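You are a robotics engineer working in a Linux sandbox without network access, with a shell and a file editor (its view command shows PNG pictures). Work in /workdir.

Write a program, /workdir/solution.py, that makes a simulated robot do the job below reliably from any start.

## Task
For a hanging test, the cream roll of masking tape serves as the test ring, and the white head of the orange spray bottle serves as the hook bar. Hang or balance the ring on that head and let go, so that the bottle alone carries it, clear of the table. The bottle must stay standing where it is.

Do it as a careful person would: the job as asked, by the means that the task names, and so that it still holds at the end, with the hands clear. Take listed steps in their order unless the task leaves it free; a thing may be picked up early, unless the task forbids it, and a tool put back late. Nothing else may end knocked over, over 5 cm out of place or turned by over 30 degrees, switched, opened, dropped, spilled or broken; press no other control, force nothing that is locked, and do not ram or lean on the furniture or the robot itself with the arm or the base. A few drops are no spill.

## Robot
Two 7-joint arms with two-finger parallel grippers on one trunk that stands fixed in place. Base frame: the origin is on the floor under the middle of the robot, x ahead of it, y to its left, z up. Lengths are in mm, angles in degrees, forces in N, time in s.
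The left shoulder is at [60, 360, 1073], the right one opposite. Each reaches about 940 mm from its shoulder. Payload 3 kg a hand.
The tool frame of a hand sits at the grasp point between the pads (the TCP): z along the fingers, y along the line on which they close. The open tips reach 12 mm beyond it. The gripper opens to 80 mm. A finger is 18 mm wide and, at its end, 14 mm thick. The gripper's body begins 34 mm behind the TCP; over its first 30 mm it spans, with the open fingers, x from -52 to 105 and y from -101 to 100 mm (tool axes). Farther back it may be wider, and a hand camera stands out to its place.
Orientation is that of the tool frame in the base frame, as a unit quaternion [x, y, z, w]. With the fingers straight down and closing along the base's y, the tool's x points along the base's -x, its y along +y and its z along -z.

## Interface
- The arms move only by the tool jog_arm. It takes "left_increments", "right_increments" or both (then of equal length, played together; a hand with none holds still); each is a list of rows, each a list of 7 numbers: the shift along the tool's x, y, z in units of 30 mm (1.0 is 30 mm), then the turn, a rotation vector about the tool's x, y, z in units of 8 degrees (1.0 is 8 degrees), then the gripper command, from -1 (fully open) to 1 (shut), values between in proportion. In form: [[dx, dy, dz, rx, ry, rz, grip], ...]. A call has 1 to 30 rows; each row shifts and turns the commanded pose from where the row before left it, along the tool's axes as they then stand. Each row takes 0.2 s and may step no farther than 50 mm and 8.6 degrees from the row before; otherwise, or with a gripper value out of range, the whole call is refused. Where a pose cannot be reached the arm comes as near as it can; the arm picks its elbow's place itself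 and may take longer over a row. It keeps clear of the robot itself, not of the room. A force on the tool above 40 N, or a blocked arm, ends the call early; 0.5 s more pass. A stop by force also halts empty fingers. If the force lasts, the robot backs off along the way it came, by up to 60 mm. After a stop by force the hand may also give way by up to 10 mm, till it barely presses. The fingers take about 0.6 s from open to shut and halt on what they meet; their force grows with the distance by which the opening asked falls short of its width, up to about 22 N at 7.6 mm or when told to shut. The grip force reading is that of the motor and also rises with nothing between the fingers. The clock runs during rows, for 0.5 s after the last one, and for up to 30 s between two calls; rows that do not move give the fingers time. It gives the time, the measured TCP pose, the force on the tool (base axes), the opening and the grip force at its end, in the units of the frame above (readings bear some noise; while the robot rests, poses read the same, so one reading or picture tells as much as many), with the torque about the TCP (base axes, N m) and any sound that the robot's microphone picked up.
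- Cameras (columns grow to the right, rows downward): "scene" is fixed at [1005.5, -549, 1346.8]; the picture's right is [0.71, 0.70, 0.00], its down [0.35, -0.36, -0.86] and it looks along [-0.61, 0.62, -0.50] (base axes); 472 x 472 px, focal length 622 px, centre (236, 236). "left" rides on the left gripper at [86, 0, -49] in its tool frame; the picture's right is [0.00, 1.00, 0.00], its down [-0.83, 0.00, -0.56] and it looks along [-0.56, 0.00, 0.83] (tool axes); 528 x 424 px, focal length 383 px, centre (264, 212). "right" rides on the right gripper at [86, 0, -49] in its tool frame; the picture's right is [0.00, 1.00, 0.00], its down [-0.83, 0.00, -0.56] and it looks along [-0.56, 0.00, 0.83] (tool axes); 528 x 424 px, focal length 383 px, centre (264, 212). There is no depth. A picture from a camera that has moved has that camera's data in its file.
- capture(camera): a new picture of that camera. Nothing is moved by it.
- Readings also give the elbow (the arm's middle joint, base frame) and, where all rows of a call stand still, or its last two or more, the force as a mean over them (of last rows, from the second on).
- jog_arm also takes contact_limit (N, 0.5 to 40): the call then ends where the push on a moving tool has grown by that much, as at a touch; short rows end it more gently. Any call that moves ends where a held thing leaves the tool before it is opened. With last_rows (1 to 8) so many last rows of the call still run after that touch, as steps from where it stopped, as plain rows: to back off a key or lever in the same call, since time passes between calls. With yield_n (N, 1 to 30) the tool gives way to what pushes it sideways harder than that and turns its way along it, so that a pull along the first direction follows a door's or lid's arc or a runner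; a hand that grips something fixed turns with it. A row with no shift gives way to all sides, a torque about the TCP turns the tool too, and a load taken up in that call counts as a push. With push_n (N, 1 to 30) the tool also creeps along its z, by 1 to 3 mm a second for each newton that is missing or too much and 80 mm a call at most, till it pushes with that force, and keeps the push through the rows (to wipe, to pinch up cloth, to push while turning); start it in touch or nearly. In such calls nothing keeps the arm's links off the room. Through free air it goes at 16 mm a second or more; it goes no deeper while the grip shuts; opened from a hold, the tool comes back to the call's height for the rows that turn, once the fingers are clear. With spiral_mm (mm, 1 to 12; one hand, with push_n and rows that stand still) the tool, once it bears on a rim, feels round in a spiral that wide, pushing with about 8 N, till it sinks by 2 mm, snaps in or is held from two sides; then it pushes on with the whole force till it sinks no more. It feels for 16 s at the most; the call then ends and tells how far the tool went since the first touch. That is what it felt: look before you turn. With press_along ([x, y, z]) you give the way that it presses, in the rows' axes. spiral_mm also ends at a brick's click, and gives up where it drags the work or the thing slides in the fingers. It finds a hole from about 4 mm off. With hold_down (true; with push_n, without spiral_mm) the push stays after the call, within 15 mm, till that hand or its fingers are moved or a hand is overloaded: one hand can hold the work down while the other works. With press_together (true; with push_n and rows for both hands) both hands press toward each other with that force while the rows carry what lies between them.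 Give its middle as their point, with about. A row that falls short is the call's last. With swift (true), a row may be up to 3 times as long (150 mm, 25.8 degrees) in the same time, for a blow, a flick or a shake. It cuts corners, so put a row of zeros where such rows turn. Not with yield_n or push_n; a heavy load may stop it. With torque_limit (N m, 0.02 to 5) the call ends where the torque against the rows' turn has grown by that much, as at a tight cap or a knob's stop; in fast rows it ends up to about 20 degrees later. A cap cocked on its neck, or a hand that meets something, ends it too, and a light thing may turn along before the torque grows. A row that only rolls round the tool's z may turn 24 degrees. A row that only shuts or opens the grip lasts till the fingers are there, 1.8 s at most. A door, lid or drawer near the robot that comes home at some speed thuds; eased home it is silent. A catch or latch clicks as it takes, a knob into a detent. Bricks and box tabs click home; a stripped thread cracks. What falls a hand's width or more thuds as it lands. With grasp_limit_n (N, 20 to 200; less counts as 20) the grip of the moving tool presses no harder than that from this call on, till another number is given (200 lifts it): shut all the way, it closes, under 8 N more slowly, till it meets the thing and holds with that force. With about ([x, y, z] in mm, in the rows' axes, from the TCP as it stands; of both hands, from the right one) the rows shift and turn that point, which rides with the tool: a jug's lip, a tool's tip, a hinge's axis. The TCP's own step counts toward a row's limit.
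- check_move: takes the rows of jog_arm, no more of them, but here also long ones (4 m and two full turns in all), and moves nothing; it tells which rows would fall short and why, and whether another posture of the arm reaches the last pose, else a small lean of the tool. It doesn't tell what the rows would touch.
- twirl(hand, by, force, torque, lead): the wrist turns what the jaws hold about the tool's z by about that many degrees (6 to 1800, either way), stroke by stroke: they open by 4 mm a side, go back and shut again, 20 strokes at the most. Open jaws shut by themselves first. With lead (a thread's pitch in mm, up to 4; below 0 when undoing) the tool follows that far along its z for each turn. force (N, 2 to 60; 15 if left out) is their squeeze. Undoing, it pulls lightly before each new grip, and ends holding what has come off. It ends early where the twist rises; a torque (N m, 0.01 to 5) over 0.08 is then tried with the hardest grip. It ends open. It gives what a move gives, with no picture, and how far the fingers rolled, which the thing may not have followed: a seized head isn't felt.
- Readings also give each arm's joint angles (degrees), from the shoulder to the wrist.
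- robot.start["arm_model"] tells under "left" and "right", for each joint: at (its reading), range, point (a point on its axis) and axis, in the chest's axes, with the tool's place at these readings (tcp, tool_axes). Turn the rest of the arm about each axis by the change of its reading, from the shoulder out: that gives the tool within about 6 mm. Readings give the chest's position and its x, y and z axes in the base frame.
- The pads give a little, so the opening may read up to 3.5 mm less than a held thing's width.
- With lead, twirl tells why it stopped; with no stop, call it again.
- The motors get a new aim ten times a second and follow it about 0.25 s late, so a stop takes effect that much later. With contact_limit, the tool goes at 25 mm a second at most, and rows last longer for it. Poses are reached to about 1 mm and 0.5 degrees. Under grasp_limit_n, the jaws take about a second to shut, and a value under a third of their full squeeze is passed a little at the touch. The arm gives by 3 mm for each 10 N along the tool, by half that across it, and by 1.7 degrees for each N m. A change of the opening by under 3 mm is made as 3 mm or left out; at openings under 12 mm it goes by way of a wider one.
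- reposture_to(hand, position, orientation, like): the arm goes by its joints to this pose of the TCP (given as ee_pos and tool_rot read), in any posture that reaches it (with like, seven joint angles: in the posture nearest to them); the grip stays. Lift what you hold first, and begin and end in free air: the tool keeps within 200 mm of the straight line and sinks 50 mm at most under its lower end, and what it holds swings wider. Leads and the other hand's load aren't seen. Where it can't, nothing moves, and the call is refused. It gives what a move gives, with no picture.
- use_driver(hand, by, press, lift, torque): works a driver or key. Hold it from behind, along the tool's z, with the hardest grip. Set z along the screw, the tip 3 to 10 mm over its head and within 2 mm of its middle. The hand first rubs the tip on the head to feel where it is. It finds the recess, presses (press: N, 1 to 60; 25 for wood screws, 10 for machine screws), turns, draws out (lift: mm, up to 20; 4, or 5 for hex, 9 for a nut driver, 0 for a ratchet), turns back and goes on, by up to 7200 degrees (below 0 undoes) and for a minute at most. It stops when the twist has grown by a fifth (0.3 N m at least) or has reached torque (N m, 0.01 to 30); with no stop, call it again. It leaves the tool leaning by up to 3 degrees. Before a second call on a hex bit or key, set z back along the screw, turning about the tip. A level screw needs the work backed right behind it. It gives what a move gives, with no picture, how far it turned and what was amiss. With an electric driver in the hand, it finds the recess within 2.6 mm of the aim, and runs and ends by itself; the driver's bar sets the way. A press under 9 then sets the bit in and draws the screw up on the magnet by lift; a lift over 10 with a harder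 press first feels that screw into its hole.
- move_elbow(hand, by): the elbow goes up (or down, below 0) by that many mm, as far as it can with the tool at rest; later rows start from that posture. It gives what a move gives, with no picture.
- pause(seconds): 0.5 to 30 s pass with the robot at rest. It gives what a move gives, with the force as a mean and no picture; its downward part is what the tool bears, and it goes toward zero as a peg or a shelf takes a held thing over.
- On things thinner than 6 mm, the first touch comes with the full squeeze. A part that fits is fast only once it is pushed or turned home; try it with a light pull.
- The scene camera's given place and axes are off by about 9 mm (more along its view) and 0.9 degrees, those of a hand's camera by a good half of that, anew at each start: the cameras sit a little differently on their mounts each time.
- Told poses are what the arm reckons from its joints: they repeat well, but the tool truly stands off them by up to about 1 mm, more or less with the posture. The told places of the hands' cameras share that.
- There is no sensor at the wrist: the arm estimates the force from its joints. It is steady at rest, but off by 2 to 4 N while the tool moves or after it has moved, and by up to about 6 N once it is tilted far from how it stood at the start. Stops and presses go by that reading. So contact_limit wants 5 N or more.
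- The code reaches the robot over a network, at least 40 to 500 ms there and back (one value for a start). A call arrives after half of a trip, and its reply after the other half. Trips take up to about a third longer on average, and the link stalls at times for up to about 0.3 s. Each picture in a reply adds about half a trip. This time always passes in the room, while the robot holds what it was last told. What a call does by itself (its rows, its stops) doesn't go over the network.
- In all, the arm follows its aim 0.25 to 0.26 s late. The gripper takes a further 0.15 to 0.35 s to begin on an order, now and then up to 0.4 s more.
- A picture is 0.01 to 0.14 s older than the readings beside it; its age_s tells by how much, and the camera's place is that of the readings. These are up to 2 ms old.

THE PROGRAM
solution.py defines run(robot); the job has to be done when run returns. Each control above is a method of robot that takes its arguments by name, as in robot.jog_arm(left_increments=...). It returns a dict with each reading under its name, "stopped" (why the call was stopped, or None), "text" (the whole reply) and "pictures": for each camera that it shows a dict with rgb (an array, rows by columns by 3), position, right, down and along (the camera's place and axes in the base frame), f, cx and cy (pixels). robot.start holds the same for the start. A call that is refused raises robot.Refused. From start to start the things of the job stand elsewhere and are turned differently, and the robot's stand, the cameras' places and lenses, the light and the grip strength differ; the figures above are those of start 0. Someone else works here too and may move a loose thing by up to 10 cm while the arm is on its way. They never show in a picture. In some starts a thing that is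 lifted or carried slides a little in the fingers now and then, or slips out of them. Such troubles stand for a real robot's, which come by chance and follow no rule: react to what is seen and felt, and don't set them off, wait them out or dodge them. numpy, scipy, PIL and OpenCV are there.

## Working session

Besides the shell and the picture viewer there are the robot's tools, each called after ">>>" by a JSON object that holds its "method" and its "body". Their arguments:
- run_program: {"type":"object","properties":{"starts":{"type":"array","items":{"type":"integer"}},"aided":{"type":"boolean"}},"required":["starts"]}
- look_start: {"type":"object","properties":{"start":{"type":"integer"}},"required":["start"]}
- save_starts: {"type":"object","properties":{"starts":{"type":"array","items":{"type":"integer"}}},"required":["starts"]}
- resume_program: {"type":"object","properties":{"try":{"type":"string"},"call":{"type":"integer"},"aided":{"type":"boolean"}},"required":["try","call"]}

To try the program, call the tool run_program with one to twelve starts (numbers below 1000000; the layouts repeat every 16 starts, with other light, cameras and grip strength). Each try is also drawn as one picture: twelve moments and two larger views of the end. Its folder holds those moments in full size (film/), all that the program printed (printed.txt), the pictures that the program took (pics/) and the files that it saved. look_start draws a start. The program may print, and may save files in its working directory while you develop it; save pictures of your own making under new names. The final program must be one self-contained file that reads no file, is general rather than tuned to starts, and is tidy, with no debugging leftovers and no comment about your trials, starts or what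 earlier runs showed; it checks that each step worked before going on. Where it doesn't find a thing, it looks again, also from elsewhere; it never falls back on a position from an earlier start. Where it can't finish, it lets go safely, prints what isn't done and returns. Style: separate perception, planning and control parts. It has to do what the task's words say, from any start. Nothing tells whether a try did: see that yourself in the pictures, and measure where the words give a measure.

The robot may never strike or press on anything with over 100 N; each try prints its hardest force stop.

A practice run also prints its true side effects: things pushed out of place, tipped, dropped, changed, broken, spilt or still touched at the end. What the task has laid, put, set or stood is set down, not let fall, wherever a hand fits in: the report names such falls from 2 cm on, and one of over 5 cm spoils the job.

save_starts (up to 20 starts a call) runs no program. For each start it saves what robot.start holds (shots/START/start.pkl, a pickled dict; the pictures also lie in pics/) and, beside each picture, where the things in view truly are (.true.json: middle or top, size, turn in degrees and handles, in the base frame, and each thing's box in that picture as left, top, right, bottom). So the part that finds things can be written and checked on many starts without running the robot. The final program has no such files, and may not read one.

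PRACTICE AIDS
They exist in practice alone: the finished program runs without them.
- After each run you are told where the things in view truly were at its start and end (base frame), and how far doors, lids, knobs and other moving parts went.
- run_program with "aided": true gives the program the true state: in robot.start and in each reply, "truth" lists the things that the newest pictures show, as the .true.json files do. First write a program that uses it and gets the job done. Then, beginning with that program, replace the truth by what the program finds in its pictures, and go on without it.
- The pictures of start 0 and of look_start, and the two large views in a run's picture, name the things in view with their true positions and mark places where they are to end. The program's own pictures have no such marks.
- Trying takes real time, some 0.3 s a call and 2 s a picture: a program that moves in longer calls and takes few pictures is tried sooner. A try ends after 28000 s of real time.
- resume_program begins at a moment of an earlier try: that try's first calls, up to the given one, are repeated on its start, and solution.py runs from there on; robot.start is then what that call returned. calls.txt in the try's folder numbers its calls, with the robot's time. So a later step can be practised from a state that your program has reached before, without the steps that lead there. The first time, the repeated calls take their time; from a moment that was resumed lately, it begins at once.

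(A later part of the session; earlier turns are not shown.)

```bash
cd /workdir && cat src/30_control* && cat dev/logtail.py dev/build.sh dev/pl.py
```

```text
# ---------------------------------------------------------------- control

GAP_OPEN, GAP_READY, GAP_LOOSE, GAP_SHUT = 80.0, 46.0, 31.0, 0.0
TOUCH = 6.0  # N
ATTEMPTS = 25


class Setback(Exception):
    """A step went wrong in a way that a new attempt may put right."""


class Failure(Exception):
    """The job cannot be finished."""


class Arm:
    """Moves one arm by jog rows and tells its latest readings."""

    def __init__(self, robot, hand, readings):
        self.robot, self.hand, self.readings = robot, hand, readings
        self.kinematics = Kinematics(robot.start, hand)
        self.opening = GAP_OPEN
        self.load = None  # the roll's pose in the tool frame, while it is held

    def read(self, name):
        return self.readings[f"{self.hand}_{name}"]

    @property
    def pose(self):
        return Pose(np.array(self.read("ee_pos")), Rotation.from_quat(self.read("tool_rot")).as_matrix())

    @property
    def outline(self):
        return self.kinematics.outline(self.read("joint angles"))

    @property
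    def holds_wall(self):
        return self.opening == GAP_SHUT and abs(self.read("finger_gap") - RING_WALL) < 6.0

    def check_load(self):
        if self.load and not self.holds_wall:
            self.load = None
            raise Setback("the roll slipped out of the fingers")

    def jog(self, rows, **limits):
        """Play rows of (shift, turn); returns why they were stopped, or None."""
        grip = 1.0 - 2.0 * self.opening / GAP_OPEN
        rows = [[*map(float, shift / 30.0), *map(float, twist / 8.0), grip] for shift, twist in rows]
        for first in range(0, len(rows), 30):
            reply = self.robot.jog_arm(**{f"{self.hand}_increments": rows[first:first + 30]}, **limits)
            self.readings.update(reply)
            self.check_load()
            if self.load and "left the tool" in (reply["stopped"] or ""):
                raise Setback("the roll slipped in the fingers")
            if reply["stopped"]:
                return reply["stopped"]
        return None

    def follow(self, poses, **limits):
        steps = zip([self.pose] + poses, poses)
        return self.jog([(a.local(b.position), a.turn_to(b)) for a, b in steps], **limits)

    def is_at(self, goal, slack=3.0):
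        return (np.linalg.norm(goal.position - self.pose.position) < slack
                and np.linalg.norm(self.pose.turn_to(goal)) < slack)

    def move(self, goal, step=20.0, **limits):
        """Straight to `goal`, which has to be reached."""
        stopped = self.follow(straight_path(self.pose, goal, step), **limits)
        if stopped or not self.is_at(goal, 5.0):
            raise Setback(f"the {self.hand} hand fell short: {stopped or 'out of reach'}")

    def feel(self, goal, step=3.0):
        """Slowly toward `goal`; tells whether a touch ended the move."""
        return self.follow(straight_path(self.pose, goal, step), contact_limit=TOUCH) is not None

    def rise(self, height, step=15.0):
        """Up by `height`, drawing in toward the shoulder where the arm would not reach straight up."""
        inward = unit((self.kinematics.shoulder - self.pose.position) * [1, 1, 0])
        goals = [self.pose.shifted(height * (UP + share * inward)) for share in (0.0, 0.1, 0.25)]
        self.follow(straight_path(self.pose, goals[np.argmax(self.kinematics.solve(goals)[1])], step))

    def set_opening(self, opening):
        self.opening, self.load = opening, None
        self.jog([(np.zeros(3), np.zeros(3))])

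    def grip(self, ring):
        """Shut the fingers on the wall of the roll, which lies at the pose `ring`."""
        self.set_opening(GAP_SHUT)
        if not self.holds_wall:
            raise Setback("the fingers missed the roll's wall")
        self.load = self.pose.inverse() @ ring


class Job:
    """Finds, fetches and balances the roll, checking each step."""

    def __init__(self, robot):
        self.robot = robot
        self.readings = dict(robot.start)
        self.arms = {hand: Arm(robot, hand, self.readings) for hand in HANDS}
        self.bottle = None     # its pose
        self.picked_at = None  # the tool's pose where the roll was taken from the table

    def do(self):
        self.locate_bottle()
        for _ in range(ATTEMPTS):
            try:
                if self.attempt():
                    return
            except (Setback, self.robot.Refused) as setback:
                print(f"Trying again: {setback}")
                self.recover()
        raise Failure("the roll could not be balanced in the allowed attempts")

    def attempt(self):
        """Take the next step that the roll's place calls for; tells whether the job is done."""
        camera, ring, views = self.locate_ring()
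        if ring.pose.position[2] > self.bottle.position[2] + BOTTLE_HEIGHT / 2:
            return self.confirm_rest(camera, ring)
        middle = np.r_[ring.pose.position[:2], self.bottle.position[2] + RING_HEIGHT / 2]
        plan = plan_fetch({hand: arm.kinematics for hand, arm in self.arms.items()}, middle, self.bottle,
                          lambda spot: is_bare_table(views, spot, middle, self.bottle))
        if plan is None:
            raise Failure("the roll lies where neither hand can get it")
        if isinstance(plan, Pull):
            self.pull_nearer(plan, middle)
        else:
            self.carry_to_seat(plan, middle)
        return False

    def other(self, arm):
        return next(other for other in self.arms.values() if other is not arm)

    def pause(self, seconds):
        self.readings.update(self.robot.pause(seconds=seconds))

    # -- looking

    def look(self, camera):
        screens = [screen for arm in self.arms.values()
                   for screen in hand_screens(arm.pose, arm.read("finger_gap"), with_palm=arm.hand != camera)]
        return View(self.robot.capture(camera=camera)["pictures"][camera], screens)

    def vantages(self):
        """Pictures by camera: first from where the hands are, then from ever new places."""
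        yield {camera: self.look(camera) for camera in (*HANDS, "scene")}
        for poses in zip(*(sweep_poses(arm.kinematics) for arm in self.arms.values())):
            for arm, pose in zip(self.arms.values(), poses):
                arm.opening = GAP_OPEN
                with suppress(Setback):
                    self.travel(arm, pose)
            yield {camera: self.look(camera) for camera in (*HANDS, "scene")}

    def locate_bottle(self):
        for views in self.vantages():
            fits = [fit for fit in map(find_bottle, views.values()) if fit and shows_head(fit)]
            if fits:
                self.bottle = upright(max(fits, key=lambda fit: len(fit.found)).pose)
                return
        raise Failure("the spray bottle was not found")

    def locate_ring(self):
        """The camera that sees the roll best, on the head or on the table; its fit; and all pictures."""
        for views in self.vantages():
            fits = {camera: track_ring(view, Pose(self.bottle.place(SEAT))) or find_ring(view, self.bottle)
                    for camera, view in views.items()}
            seen = [camera for camera, fit in fits.items() if fit]
            if seen:
                camera = min(seen, key=lambda name: fits[name].distance / len(fits[name].found))
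                return camera, fits[camera], list(views.values())
        raise Failure("the roll was not found on the table")

    def confirm_rest(self, camera, before):
        """With the hands clear, watch that the roll stays still on the head."""
        ring = before.pose.place(ring_points()), np.zeros(1)
        for arm in self.arms.values():
            if arm_clearance(arm.outline, ring) < 40.0:
                self.park(arm)
                return False
        self.pause(5.0)
        after = track_ring(self.look(camera), before.pose)
        return (after is not None and after.view.apart(before.pose.position, after.pose.position) < 1.5
                and angle_between(before.pose.axes[:, 2], after.pose.axes[:, 2]) < 2.0)

    # -- moving about

    def travel(self, arm, goal):
        """Through free air to `goal`, clear of table, bottle and the other arm."""
        if self.bottle is None:
            arm.move(goal)
            return
        for _ in range(2):
            path = plan_path(arm.kinematics, arm.read("joint angles"), arm.pose, goal,
                             hand_body(arm.opening, arm.load), self.bottle, [self.other(arm).outline])
            if path is None:
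                raise Setback(f"there is no clear way for the {arm.hand} hand")
            stopped = arm.follow(path)
            if stopped:
                raise Setback(f"the {arm.hand} hand was stopped: {stopped}")
            if arm.is_at(goal):
                return
        raise Setback(f"the {arm.hand} hand fell short")

    def park(self, arm):
        if not arm.is_at(rest_pose(arm.kinematics), 10.0):
            self.travel(arm, rest_pose(arm.kinematics))

    # -- fetching

    def come_over(self, arm, goal, middle):
        """Bring the hand over `goal`, a pose at the roll, and return where its camera sees the roll."""
        self.travel(arm, standoff(goal))
        ring = find_ring(self.look(arm.hand), self.bottle)
        if ring is None or np.linalg.norm(ring.pose.position[:2] - middle[:2]) > 25.0:
            raise Setback("the roll is no longer where it was")
        return np.r_[ring.pose.position[:2], middle[2]]

    def pull_nearer(self, pull, middle):
        arm = self.arms[pull.hand]
        self.park(self.other(arm))
        arm.opening = GAP_SHUT
        start = pull.start.shifted(self.come_over(arm, pull.start, middle) - middle)
        arm.move(start.shifted(35.0 * UP))
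        if arm.feel(start):
            raise Setback("the fingers met something over the roll's hole")
        arm.move(start.shifted(pull.shift), 8.0, contact_limit=15.0)
        arm.move(arm.pose.shifted(-8.0 * unit(pull.shift)))
        arm.rise(STANDOFF)

    def pick(self, arm, carry, middle):
        """Grasp the roll's wall at a height felt from the table, and lift it a little."""
        arm.opening = GAP_READY
        middle = self.come_over(arm, carry.grasp.tool_pose(middle, carry.pick_side), middle)
        goal = carry.grasp.tool_pose(middle, carry.pick_side)
        arm.move(goal.shifted(40.0 * UP))
        touched = arm.feel(goal.shifted(-25.0 * UP))
        table = arm.pose.place(finger_points(GAP_READY))[:, 2].min()
        if not touched or table > self.bottle.position[2] + 15.0:
            raise Setback("the fingers did not find the table beside the roll's wall")
        ring = Pose(np.r_[middle[:2], table + RING_HEIGHT / 2])
        self.picked_at = carry.grasp.tool_pose(ring.position, carry.pick_side)
        arm.move(self.picked_at)
        if cream_share(self.look(arm.hand), ring) < 0.45:
            raise Setback("the roll is no longer between the fingers")
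        arm.grip(ring)
        self.bottle = self.bottle.shifted((table - self.bottle.position[2]) * UP)
        arm.rise(45.0)

    def carry_to_seat(self, carry, middle):
        holder = self.arms[carry.hand]
        watcher = self.other(holder)

        def hover():
            return carry.grasp.tool_pose(self.bottle.place(SEAT), carry.seat_side).shifted(HOVER * UP)

        post, head = self.survey_head(watcher, holder, hover())
        grasp = carry.grasp.tool_pose(middle, carry.pick_side)
        stops = [holder.pose, standoff(grasp), grasp.shifted(45.0 * UP), hover()]
        if not can_carry_past(holder.kinematics, stops, grasp.inverse() @ Pose(middle), self.bottle, watcher.outline):
            self.park(watcher)
        self.pick(holder, carry, middle)
        self.travel(holder, hover())
        if not watcher.is_at(post):
            self.travel(watcher, post)
        self.balance(holder, watcher, head)
        holder.rise(60.0, 10.0)
        self.park(holder)

    def survey_head(self, watcher, holder, hover):
        """Find a post from which to watch the seat; returns it, and the bottle's pose as seen from it."""
        hovering = holder.kinematics.outline(holder.kinematics.solve([hover])[0][0])
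        post = plan_view(watcher.kinematics, self.bottle.place(SEAT - 34.0 * UP), seat_views(self.bottle),
                         self.bottle, [hovering])
        if post is None:
            raise Failure("the second hand has no view of the bottle's head")
        watcher.opening = GAP_OPEN
        if not watcher.is_at(post, 10.0):
            self.park(holder)
            self.travel(watcher, post)
        fit = track_bottle(self.look(watcher.hand), self.bottle)
        if fit is None or np.linalg.norm(fit.pose.position - self.bottle.position) > 30.0:
            self.locate_bottle()
            raise Setback("the bottle is not where it was")
        self.bottle = upright(Pose(np.r_[fit.pose.position[:2], self.bottle.position[2]], fit.pose.axes))
        return watcher.pose, fit.pose

    # -- balancing

    def gauge(self, watcher, head, expected, height):
        """The roll's offset from its seat in the bottle's axes, and its axis; it is about `height` above."""
        view = self.look(watcher.hand)
        fit = track_ring(view, Pose(head.place(SEAT + expected)))
        if fit is None:
            raise Setback("the roll does not show over the head")
        if not bottle_is_still(view, head, fit.pose):
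            raise Setback("the bottle has shifted")
        seen = head.local(fit.pose.position)[2] - SEAT[2]
        return seat_offset(fit, head, np.clip(height, seen - 6.0, seen + 6.0)), fit.pose.axes[:, 2] @ head.axes

    def set_down(self, holder, offset, axis):
        """Take the held roll from this offset and axis to its seat, level, and lower it till it touches."""
        middle = (holder.pose @ holder.load).position
        levelling = turn_onto(self.bottle.axes @ axis, UP) if angle_between(axis, UP) > 4.0 else np.eye(3)
        seated = Pose(middle - self.bottle.axes @ offset, levelling) @ holder.pose.shifted(-middle)
        if offset[2] < 3.0:
            holder.rise(6.0)
        holder.move(seated.shifted(6.0 * UP), 10.0)
        holder.feel(seated.shifted(-3.0 * UP), 1.5)

    def balance(self, holder, watcher, head):
        """Set the roll on the head till it is lined up, then loosen the fingers and see that it stays."""
        holder.check_load()
        offset, axis = self.gauge(watcher, head, HOVER * UP, HOVER)
        for tries in range(8):
            self.set_down(holder, offset, axis)
            offset, axis = self.gauge(watcher, head, np.zeros(3), 0.0)
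            if np.any(np.abs(offset) > np.array([1.5, 0.7, 1.0]) + 0.15 * tries) or angle_between(axis, UP) > 6.0:
                continue
            ring = holder.pose @ holder.load
            holder.set_opening(GAP_LOOSE)
            offset, axis = self.gauge(watcher, head, np.zeros(3), 0.0)
            if abs(offset[1]) < 2.0 and abs(axis[1]) < np.sin(np.radians(4.0)) and -10.0 < offset[0] < 3.5:
                return
            holder.grip(ring)
            offset, axis = self.gauge(watcher, head, np.zeros(3), 0.0)
        raise Setback("the roll would not lie steady on the head")

    # -- after a setback

    def put_back(self, arm):
        """Set the held roll down where it was taken from."""
        above = self.picked_at.shifted(45.0 * UP)
        if not arm.is_at(above, 50.0):
            if room_clearance((arm.pose @ arm.load).place(ring_points()), self.bottle)[1] < 20.0:
                arm.rise(30.0)
            if arm_clearance(self.other(arm).outline, arm.kinematics.outline(arm.kinematics.solve([above])[0][0])) < 45.0:
                self.park(self.other(arm))
            self.travel(arm, above)
        arm.feel(self.picked_at.shifted(-5.0 * UP))
        arm.set_opening(GAP_READY)

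    def recover(self):
        """Let things come to rest, empty the hands and lift them clear."""
        self.pause(1.0)
        for arm in self.arms.values():
            for _ in range(2):
                with suppress(Setback, self.robot.Refused):
                    arm.check_load()
                    if arm.load:
                        self.put_back(arm)
            if arm.load:
                continue
            if arm.opening == GAP_SHUT and arm.read("finger_gap") > 5.0:
                arm.set_opening(min(GAP_OPEN, arm.read("finger_gap") + 14.0))
            over_table, off_bottle = room_clearance(arm.pose.place(finger_points(arm.opening)), self.bottle)
            if over_table < 80.0 or off_bottle < 60.0:
                arm.rise(max(60.0, STANDOFF - over_table))


def run(robot):
    job = Job(robot)
    try:
        job.do()
    except Failure as failure:
        print(f"Not done: the roll does not rest on the bottle's head, as {failure}.")
    else:
        print("Done: the roll rests on the bottle's head.")


# ---- development only: logs what the program sees beside the truth
def _dev():
    import pickle, sys
    np.set_printoptions(precision=1, suppress=True, linewidth=200)
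    LOG=[]; T={}
    class Tap:
        def __init__(s,r): s._r=r; s.start=r.start; s.Refused=r.Refused
        def __getattr__(s,n):
            f=getattr(s._r,n)
            def g(**k):
                rep=f(**k); T.update({t['name']:t for t in rep.get('truth') or []})
                if n=='capture': LOG.append(dict(tag=sys._getframe(2).f_code.co_name,cam=k['camera'],pic=rep['pictures'][k['camera']],truth=dict(T),read={a:b for a,b in J[0].readings.items() if a not in('pictures','arm_model','truth')}))
                return rep
            return g
    J=[]; init=Job.__init__
    def init2(s,r): init(s,r); J.append(s)
    Job.__init__=init2
    def rel():
        if 'small spray bottle' not in T or 'masking tape' not in T: return ''
        b=T['small spray bottle']; yaw=b['yaw']+180; B=Pose(np.array([*b['centre'][:2],750.])-8.5*heading(yaw),turn([0,0,yaw]))
        return f"true {B.local(T['masking tape']['centre'])-SEAT} t{T['masking tape']['tilt']}"
    g0=Job.gauge
    def gauge(s,*a):
        o,ax=g0(s,*a); print(f"  {s.readings['time']:.0f}s gauge {o} tilt {np.degrees(ax[:2])} {rel()}"); return o,ax
    Job.gauge=gauge
    p0=plan_fetch
    def pf(arms,m,b,free):
        p=p0(arms,m,b,free); print(f"{J[0].readings['time']:.0f}s ring {m} bottle {b.position} {type(p).__name__}",getattr(p,'hand',''),getattr(p,'grasp',''),getattr(p,'shift','')); return p
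    globals()['plan_fetch']=pf
    r0=run
    def run2(robot):
        T.update({t['name']:t for t in robot.start.get('truth') or []})
        try: r0(Tap(robot))
        finally: pickle.dump(LOG,open('log.pkl','wb')); print(f"end {J[0].readings['time']:.0f}s",rel())
    globals()['run']=run2
_dev()
#!/bin/bash
cd /workdir
python3 - "$@" <<'PY'
import sys
parts=[open(f'/workdir/src/{n}.py').read().strip('\n') for n in ('00_head','10_perception','20_plan','30_control')]
text='\n\n\n'.join(parts)+'\n'
if 'dev' in sys.argv[1:]: text+=open('/workdir/dev/logtail.py').read()
open('/workdir/solution.py','w').write(text)
PY
python3 -c "import solution" && rm -rf __pycache__ && wc -l solution.py
import pickle,glob,json,sys,numpy as np,cv2,time
src=open('/workdir/src/00_head.py').read()+open('/workdir/src/10_perception.py').read()
exec(compile(src,'perc','exec'),globals())
np.set_printoptions(precision=1,suppress=True,linewidth=200)
def bottle_truth(T):
    b=T['small spray bottle']; yaw=b['yaw']+180
    return Pose(np.array([*b['centre'][:2],750.])-8.5*heading(yaw),turn([0,0,yaw]))
def tool(read,h): return Pose(np.array(read[h+'_ee_pos']),Rotation.from_quat(read[h+'_tool_rot']).as_matrix())
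def mkview(pic,cam,read):
    sc=[]
    for h in HANDS: sc+=hand_screens(tool(read,h),read[h+'_finger_gap'],h!=cam)
    v=View(pic,sc); v.rgb=pic['rgb']; return v
def draw(view,items,zoom=3,box=None,gain=1.5):
    allp=[]; im=cv2.resize(np.clip(view.rgb*gain,0,255).astype(np.uint8),None,fx=zoom,fy=zoom,interpolation=cv2.INTER_CUBIC)
    for edges_of,pose,screens in items:
        pts,px,n,w=visible_edges(view,edges_of,pose,screens)
        if not len(pts): continue
        off,s=locate_steps(view,px,n,w,2.5); allp.append(px)
        for p,nn,o,ss in zip(px,n,off,s):
            q=((p+.5)*zoom-.5); ok=ss>.5 and abs(o)<1.3
            cv2.circle(im,tuple(np.round(q).astype(int)),1,(0,255,0) if ok else (255,0,255),-1)
    if box and allp:
        a=np.vstack(allp); c=((a.min(0)+a.max(0))/2*zoom).astype(int); h=max(box//2,int(np.ptp(a,axis=0).max()*zoom/2)+10)
        im=cv2.copyMakeBorder(im,h,h,h,h,0)[c[1]:c[1]+2*h,c[0]:c[0]+2*h]
        im=cv2.resize(im,(box,box),interpolation=cv2.INTER_AREA)
    elif box: im=cv2.resize(im,(box,box))
    return im
def sheet(ims,n,out='/workdir/dev/a.png'):
    ims=list(ims)
    while len(ims)%n: ims.append(np.zeros_like(ims[0]))
    cv2.imwrite(out,np.vstack([np.hstack(ims[i:i+n]) for i in range(0,len(ims),n)])[...,::-1])
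def label(im,t):
    im=np.ascontiguousarray(im); cv2.putText(im,t,(3,14),0,0.45,(0,255,255)); return im
```

```bash
cd /workdir && for s in 32 33 35; do echo == $s; cat runs/011_start$s/printed.txt | head -40; done; cat dev/t2.py; cat dev/refine.py
```

```text
== 32
0s ring [695.3   5.1 765.9] bottle [ 681.1 -198.8  753.4] Carry right Grasp(flipped=False, lean=0) 
  41s gauge [ 5.6 -1.3 25. ] tilt [1.4 0.2] true [ 8. -1. 26.] t0
  44s gauge [0.8 0.3 0. ] tilt [1.2 0.6] true [3. 1. 0.] t0
  45s gauge [0.7 0.2 0. ] tilt [1.1 0.3] true [3. 1. 0.] t0
Done: the roll rests on the bottle's head.
end 57s true [3. 1. 0.] t0
== 33
0s ring [901.6  45.3 772.8] bottle [ 893.7 -148.9  760.3] Pull left  [-124.   -14.3    0. ]
32s ring [921.6   5.8 772.8] bottle [ 893.7 -148.9  760.3] NoneType   
Not done: the roll does not rest on the bottle's head, as the roll lies where neither hand can get it.
end 32s true [ 135.  -36. -222.] t0
== 35
0s ring [853.8 103.2 762.2] bottle [809.3 -97.3 749.7] Carry left Grasp(flipped=True, lean=-20) 
Trying again: the fingers did not find the table beside the roll's wall
33s ring [827.5  41.1 762.2] bottle [835.6 -96.1 749.7] NoneType   
Not done: the roll does not rest on the bottle's head, as the roll lies where neither hand can get it.
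end 33s true [ 126.    7. -222.] t0
exec(open('/workdir/dev/pl.py').read())
rng=np.random.default_rng(0); ims=[]
RS=loft((-16,60,60),(16,60,60))
for r in sorted(glob.glob('runs/00[89]_*/log.pkl')):
    L=[e for e in pickle.load(open(r,'rb')) if e['cam']!='scene' and e['tag'] in('hover','near','touch','loose','end')][-5:]
    if len(L)<5 or L[-1]['tag']!='end': continue
    out=r[5:-8].ljust(12)
    for e in L:
        v=mkview(e['pic'],e['cam'],e['read']); B=bottle_truth(e['truth']); R=Pose(np.array(e['truth']['masking tape']['centre']))
        fr=fit_edges(v,ring_edges,R.shifted(rng.normal(0,4,3)),[12,12,12,3,3,1],22)
        if e['tag']=='hover':
            fb=fit_edges(v,bottle_edges,B.shifted(rng.normal(0,4,3)),[8,8,5,.6,.6,3],25,[(RS,fr.pose)])
            rel=B.local(v.camera.position); out+=f" az{azimuth(rel-SEAT):5.0f} d{np.linalg.norm(rel-SEAT):4.0f} b{fb.support:.2f}"
        err=fb.pose.local(fr.pose.position)-B.local(R.position)
        ray=unit(fb.pose.local(fr.pose.position)-fb.pose.local(v.camera.position)); e2=err-ray*err[2]/ray[2]
        out+=f" |{e2[0]:5.1f}{e2[1]:5.1f} z{err[2]:5.1f} t{angle_between(fr.pose.axes[:,2],fb.pose.axes[:,2]):3.1f}/{e['truth']['masking tape']['tilt']} {fr.support:.2f}"
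        if e['tag']=='hover': ims.append(label(draw(v,[(bottle_edges,fb.pose,[(RS,fr.pose)]),(ring_edges,fr.pose,())],3,500)[::-1,::-1],r[5:-8]))
    print(out)
sheet(ims,4)
exec(open('/workdir/dev/pl.py').read())
from scipy.spatial import cKDTree
M=dict(a0=35,b0=22,a1=40,b1=26,a2=40,b2=26,a3=38,b3=25,a4=28.5,b4=20,a5=15.5,b5=14,neck=13.3,cap=16,capz0=162.5,capz1=182,stem=10.7,
  nu=57.5,nv=7.8,nz0=206,nz1=221.5,t0=30,t1=40,t2=46.5,t3=39,t4=44.5,t5=38.5,tz=156,tv=7,hw=12.3,hf=44,hz0=205,hz1=195,hz2=193,tu=-41,tz0=181,sz0=222.6,sz1=225.2,hz3=224,ex=0.5)
def build(m):
    global ORANGE_PARTS,WHITE_PARTS,SEAM
    g=type('G',(),m)
    def lf(*sections):
        sp=np.array([heading(a) for a in range(0,360,8)])
        return Solid(np.vstack([np.sign(sp)*np.abs(sp)**((b/a)**g.ex)*[a,b,0.]+z*UP for z,a,b in sections]))
    WHITE_PARTS=(prism([(g.hf,g.hz3),(g.hf,g.hz0),(5,g.hz1),(-16,g.hz2),(-24,222)],g.hw),prism([(-16,g.hz2),(g.tu+4,g.tz0),(g.tu,g.tz0+5),(-32,216),(-24,222)],g.hw))
    ORANGE_PARTS=(lf((0,g.a0,g.b0),(8,g.a1,g.b1),(75,g.a2,g.b2),(88,g.a3,g.b3),(107,g.a4,g.b4),(135,g.a5,g.b5)),lf((130,g.neck,g.neck),(165,g.neck,g.neck)),
      lf((g.capz0,g.cap,g.cap),(g.capz1,g.cap,g.cap)),lf((180,g.stem,g.stem),(198,g.stem,g.stem)),box((43,g.nu),(-g.nv,g.nv),(g.nz0,g.nz1)),
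      prism([(g.t0,204),(g.t1,204),(g.t2,175),(g.t3,175)],g.tv),prism([(g.t3,176),(g.t2,176),(g.t4,g.tz),(g.t5,g.tz)],g.tv))
    SEAM=np.linspace([-18.,0,g.sz0],[40.,0,g.sz1],24)
data=[]
B=Pose(np.array([685,-200.5,750.]),turn([0,0,90]))
for n,p in pickle.load(open('runs/002_start0/pics.pkl','rb')):
    if n!='ring': v=View(p); v.rgb=p['rgb']; data.append((v,B,(),1.0))
for s in range(16):
    d=pickle.load(open(f'shots/{s}/start.pkl','rb')); T={t['name']:t for t in json.load(open(f'shots/{s}/pics/000_scene.true.json'))['things']}
    if 'small spray bottle' in T:
        data.append((mkview(d['pictures']['right'],'right',d),bottle_truth(T),(),1.0))
        data.append((mkview(d['pictures']['scene'],'scene',d),bottle_truth(T),(),2.0))
for r in sorted(glob.glob('runs/00[89]_*/log.pkl')):
    for e in pickle.load(open(r,'rb')):
        if e['tag']=='hover' and e['cam']!='scene':
            ring=Pose(np.array(e['truth']['masking tape']['centre']))
            big=loft((-20,64,64),(20,64,64))
            data.append((mkview(e['pic'],e['cam'],e['read']),bottle_truth(e['truth']),[(big,ring)],1.0))
print(len(data))
keys=list(M); M0=dict(M); build(M)
poses=[fit_edges(v,bottle_edges,b,[8*k,8*k,8*k,.7,.7,2],25,sc).pose for v,b,sc,k in data]
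for it in range(5):
    build(M); base=[]
    for (v,b,sc,k),P in zip(data,poses):
        pts,px,n,w=visible_edges(v,bottle_edges,P,sc)
        if len(pts)<30: base.append(None); continue
        off,st=locate_steps(v,px,n,w,4 if it<2 else 3)
        Jp=np.column_stack([np.sum((v.project(Pose(P.position+d[:3],turn(d[3:])@P.axes).place(pts))-px)*n,1) for d in .01*np.eye(6)])/.01
        base.append([px,n,off,np.clip(st,0,1)**2/(1+(off/(2.0 if it<2 else 1.2))**2)**2,Jp,np.zeros((len(px),len(keys)))])
    for j,key in enumerate(keys):
        h=0.05 if key=='ex' else 0.3
        build({**M,key:M[key]+h})
        for (v,b,sc,k),P,B_ in zip(data,poses,base):
            if B_ is None: continue
            _,px2,n2,_=visible_edges(v,bottle_edges,P,())
            d,i=cKDTree(np.c_[px2,5*n2]).query(np.c_[B_[0],5*B_[1]])
            nn=unit(B_[1]+n2[i]); dd=np.sum((px2[i]-B_[0])*nn,1)
            lim=1.5*0.3*v.focal/np.linalg.norm(v.camera.position-P.place([0,0,200]))*(3 if key=='ex' else 1)
            B_[5][:,j]=np.where((d<3)&(abs(dd)<lim),dd,0)/h
    K=len(keys); N=K+6*len(data); H=np.zeros((N,N)); g=np.zeros(N); tot=0;cnt=0
    for i,((v,b,sc,k),P,B_) in enumerate(zip(data,poses,base)):
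        idx=np.r_[np.arange(K),K+6*i+np.arange(6)]
        pr=np.array([4*k,4*k,4*k,.5,.5,.7])**-2.0*4
        H[idx[K:],idx[K:]]+=pr; g[idx[K:]]-=pr*np.r_[P.position-b.position,b.axes@b.turn_to(P)]
        if B_ is None: continue
        J=np.c_[B_[5],B_[4]]; H[np.ix_(idx,idx)]+=J.T@(B_[3][:,None]*J); g[idx]+=J.T@(B_[3]*B_[2]); tot+=np.sum(B_[3]);cnt+=len(B_[3])
    pm=np.array([30. if k=='ex' else 1. for k in keys]); H[np.arange(K),np.arange(K)]+=pm; g[:K]-=pm*np.array([M[k]-M0[k] for k in keys])
    x=np.linalg.solve(H,g)
    M={k:M[k]+x[j] for j,k in enumerate(keys)}
    poses=[Pose(P.position+x[K+6*i:K+6*i+3],turn(x[K+6*i+3:K+6*i+6])@P.axes) for i,P in enumerate(poses)]
    print(it,round(tot/cnt,3),{k:round(float(v),1 if k!='ex' else 2) for k,v in M.items()},flush=True)
print('mean offset',np.mean([b.local(P.place(SEAT))-SEAT for (v,b,sc,k),P in zip(data,poses)],0))
build(M)
sheet([draw(v,[(bottle_edges,P,sc)],3,640)[::-1,::-1] for (v,b,sc,k),P in list(zip(data,poses))[:7]+list(zip(data,poses))[-2:]],3)
```

```bash
cd /workdir && ls runs/011_start33 runs/011_start35 && cat runs/011_start33/calls.txt | cut -c1-160 && cat dev/t7.py dev/tplan2.py
```

```text
runs/011_start33:
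calls.txt
film
film.png
log.pkl
pics
printed.txt
solution.py

runs/011_start35:
calls.txt
film
film.png
log.pkl
pics
printed.txt
solution.py
1 0.2 s capture
2 0.4 s capture
3 0.7 s capture
4 4.9 s capture
5 5.2 s capture
6 5.5 s capture
7 11.0 s jog_arm
8 17.8 s jog_arm
9 18.0 s capture
10 19.9 s jog_arm
11 23.2 s jog_arm
12 28.9 s jog_arm
13 29.8 s jog_arm
14 32.1 s jog_arm
15 32.2 s capture
16 32.5 s capture
17 32.8 s capture
exec(open('/workdir/dev/pl.py').read()); exec(open('/workdir/src/20_plan.py').read())
for r in sorted(glob.glob('runs/00[89]_*/log.pkl')):
    out=r[5:-8]; last=None
    for e in pickle.load(open(r,'rb')):
        c=np.array(e['truth']['masking tape']['centre'])
        if c[2]<770 and (last is None or np.linalg.norm(c-last)>8): out+=f" {e['tag']}{c[:2].astype(int)}"; last=c
    print(out)
d=pickle.load(open('shots/1/start.pkl','rb')); arms={h:Kinematics(d,h) for h in HANDS}; print(arms['left'].points[:2])
B=Pose(np.array([885,-900,750.]),turn([0,0,90]))
for y in (-300,-200,-100,0,100,200,300):
    xs=[x for x in range(880,1060,15) if plan_pull(arms,np.array([x,y,762.5]),np.array([x-100,y,762.5]),B)]
    print(y,max(xs) if xs else None)
for s in range(16):
    T={t['name']:t for c in ['scene','right','left'] for t in json.load(open(f'shots/{s}/pics/000_{c}.true.json'))['things']}; print(s,T['masking tape']['centre'][:2],end='; ')
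exec(open('/workdir/dev/pl.py').read()); exec(open('/workdir/src/20_plan.py').read())
for s in map(int,sys.argv[1:]):
    d=pickle.load(open(f'shots/{s}/start.pkl','rb')); T={}
    for c in ('scene','left','right'): T.update({t['name']:t for t in json.load(open(f'shots/{s}/pics/000_{c}.true.json'))['things']})
    B=bottle_truth(T); R=np.array(T['masking tape']['centre']); arms={h:Kinematics(d,h) for h in HANDS}
    print('start',s,'bottle',B.position)
    free=lambda p:p[0]>R[0]-200+80
    for rad in (100,150,210):
        out=f' r{rad}'
        for a in range(0,360,45):
            m=B.position+rad*heading(a)+12.5*UP; t=time.time(); p=plan_fetch(arms,m,B,free)
            out+=f" | {a}:"+('NONE' if p is None else f"{type(p).__name__[0]}{p.hand[0]} {p.cost:.1f}")+f" {time.time()-t:.0f}s"
        print(out,flush=True)
```

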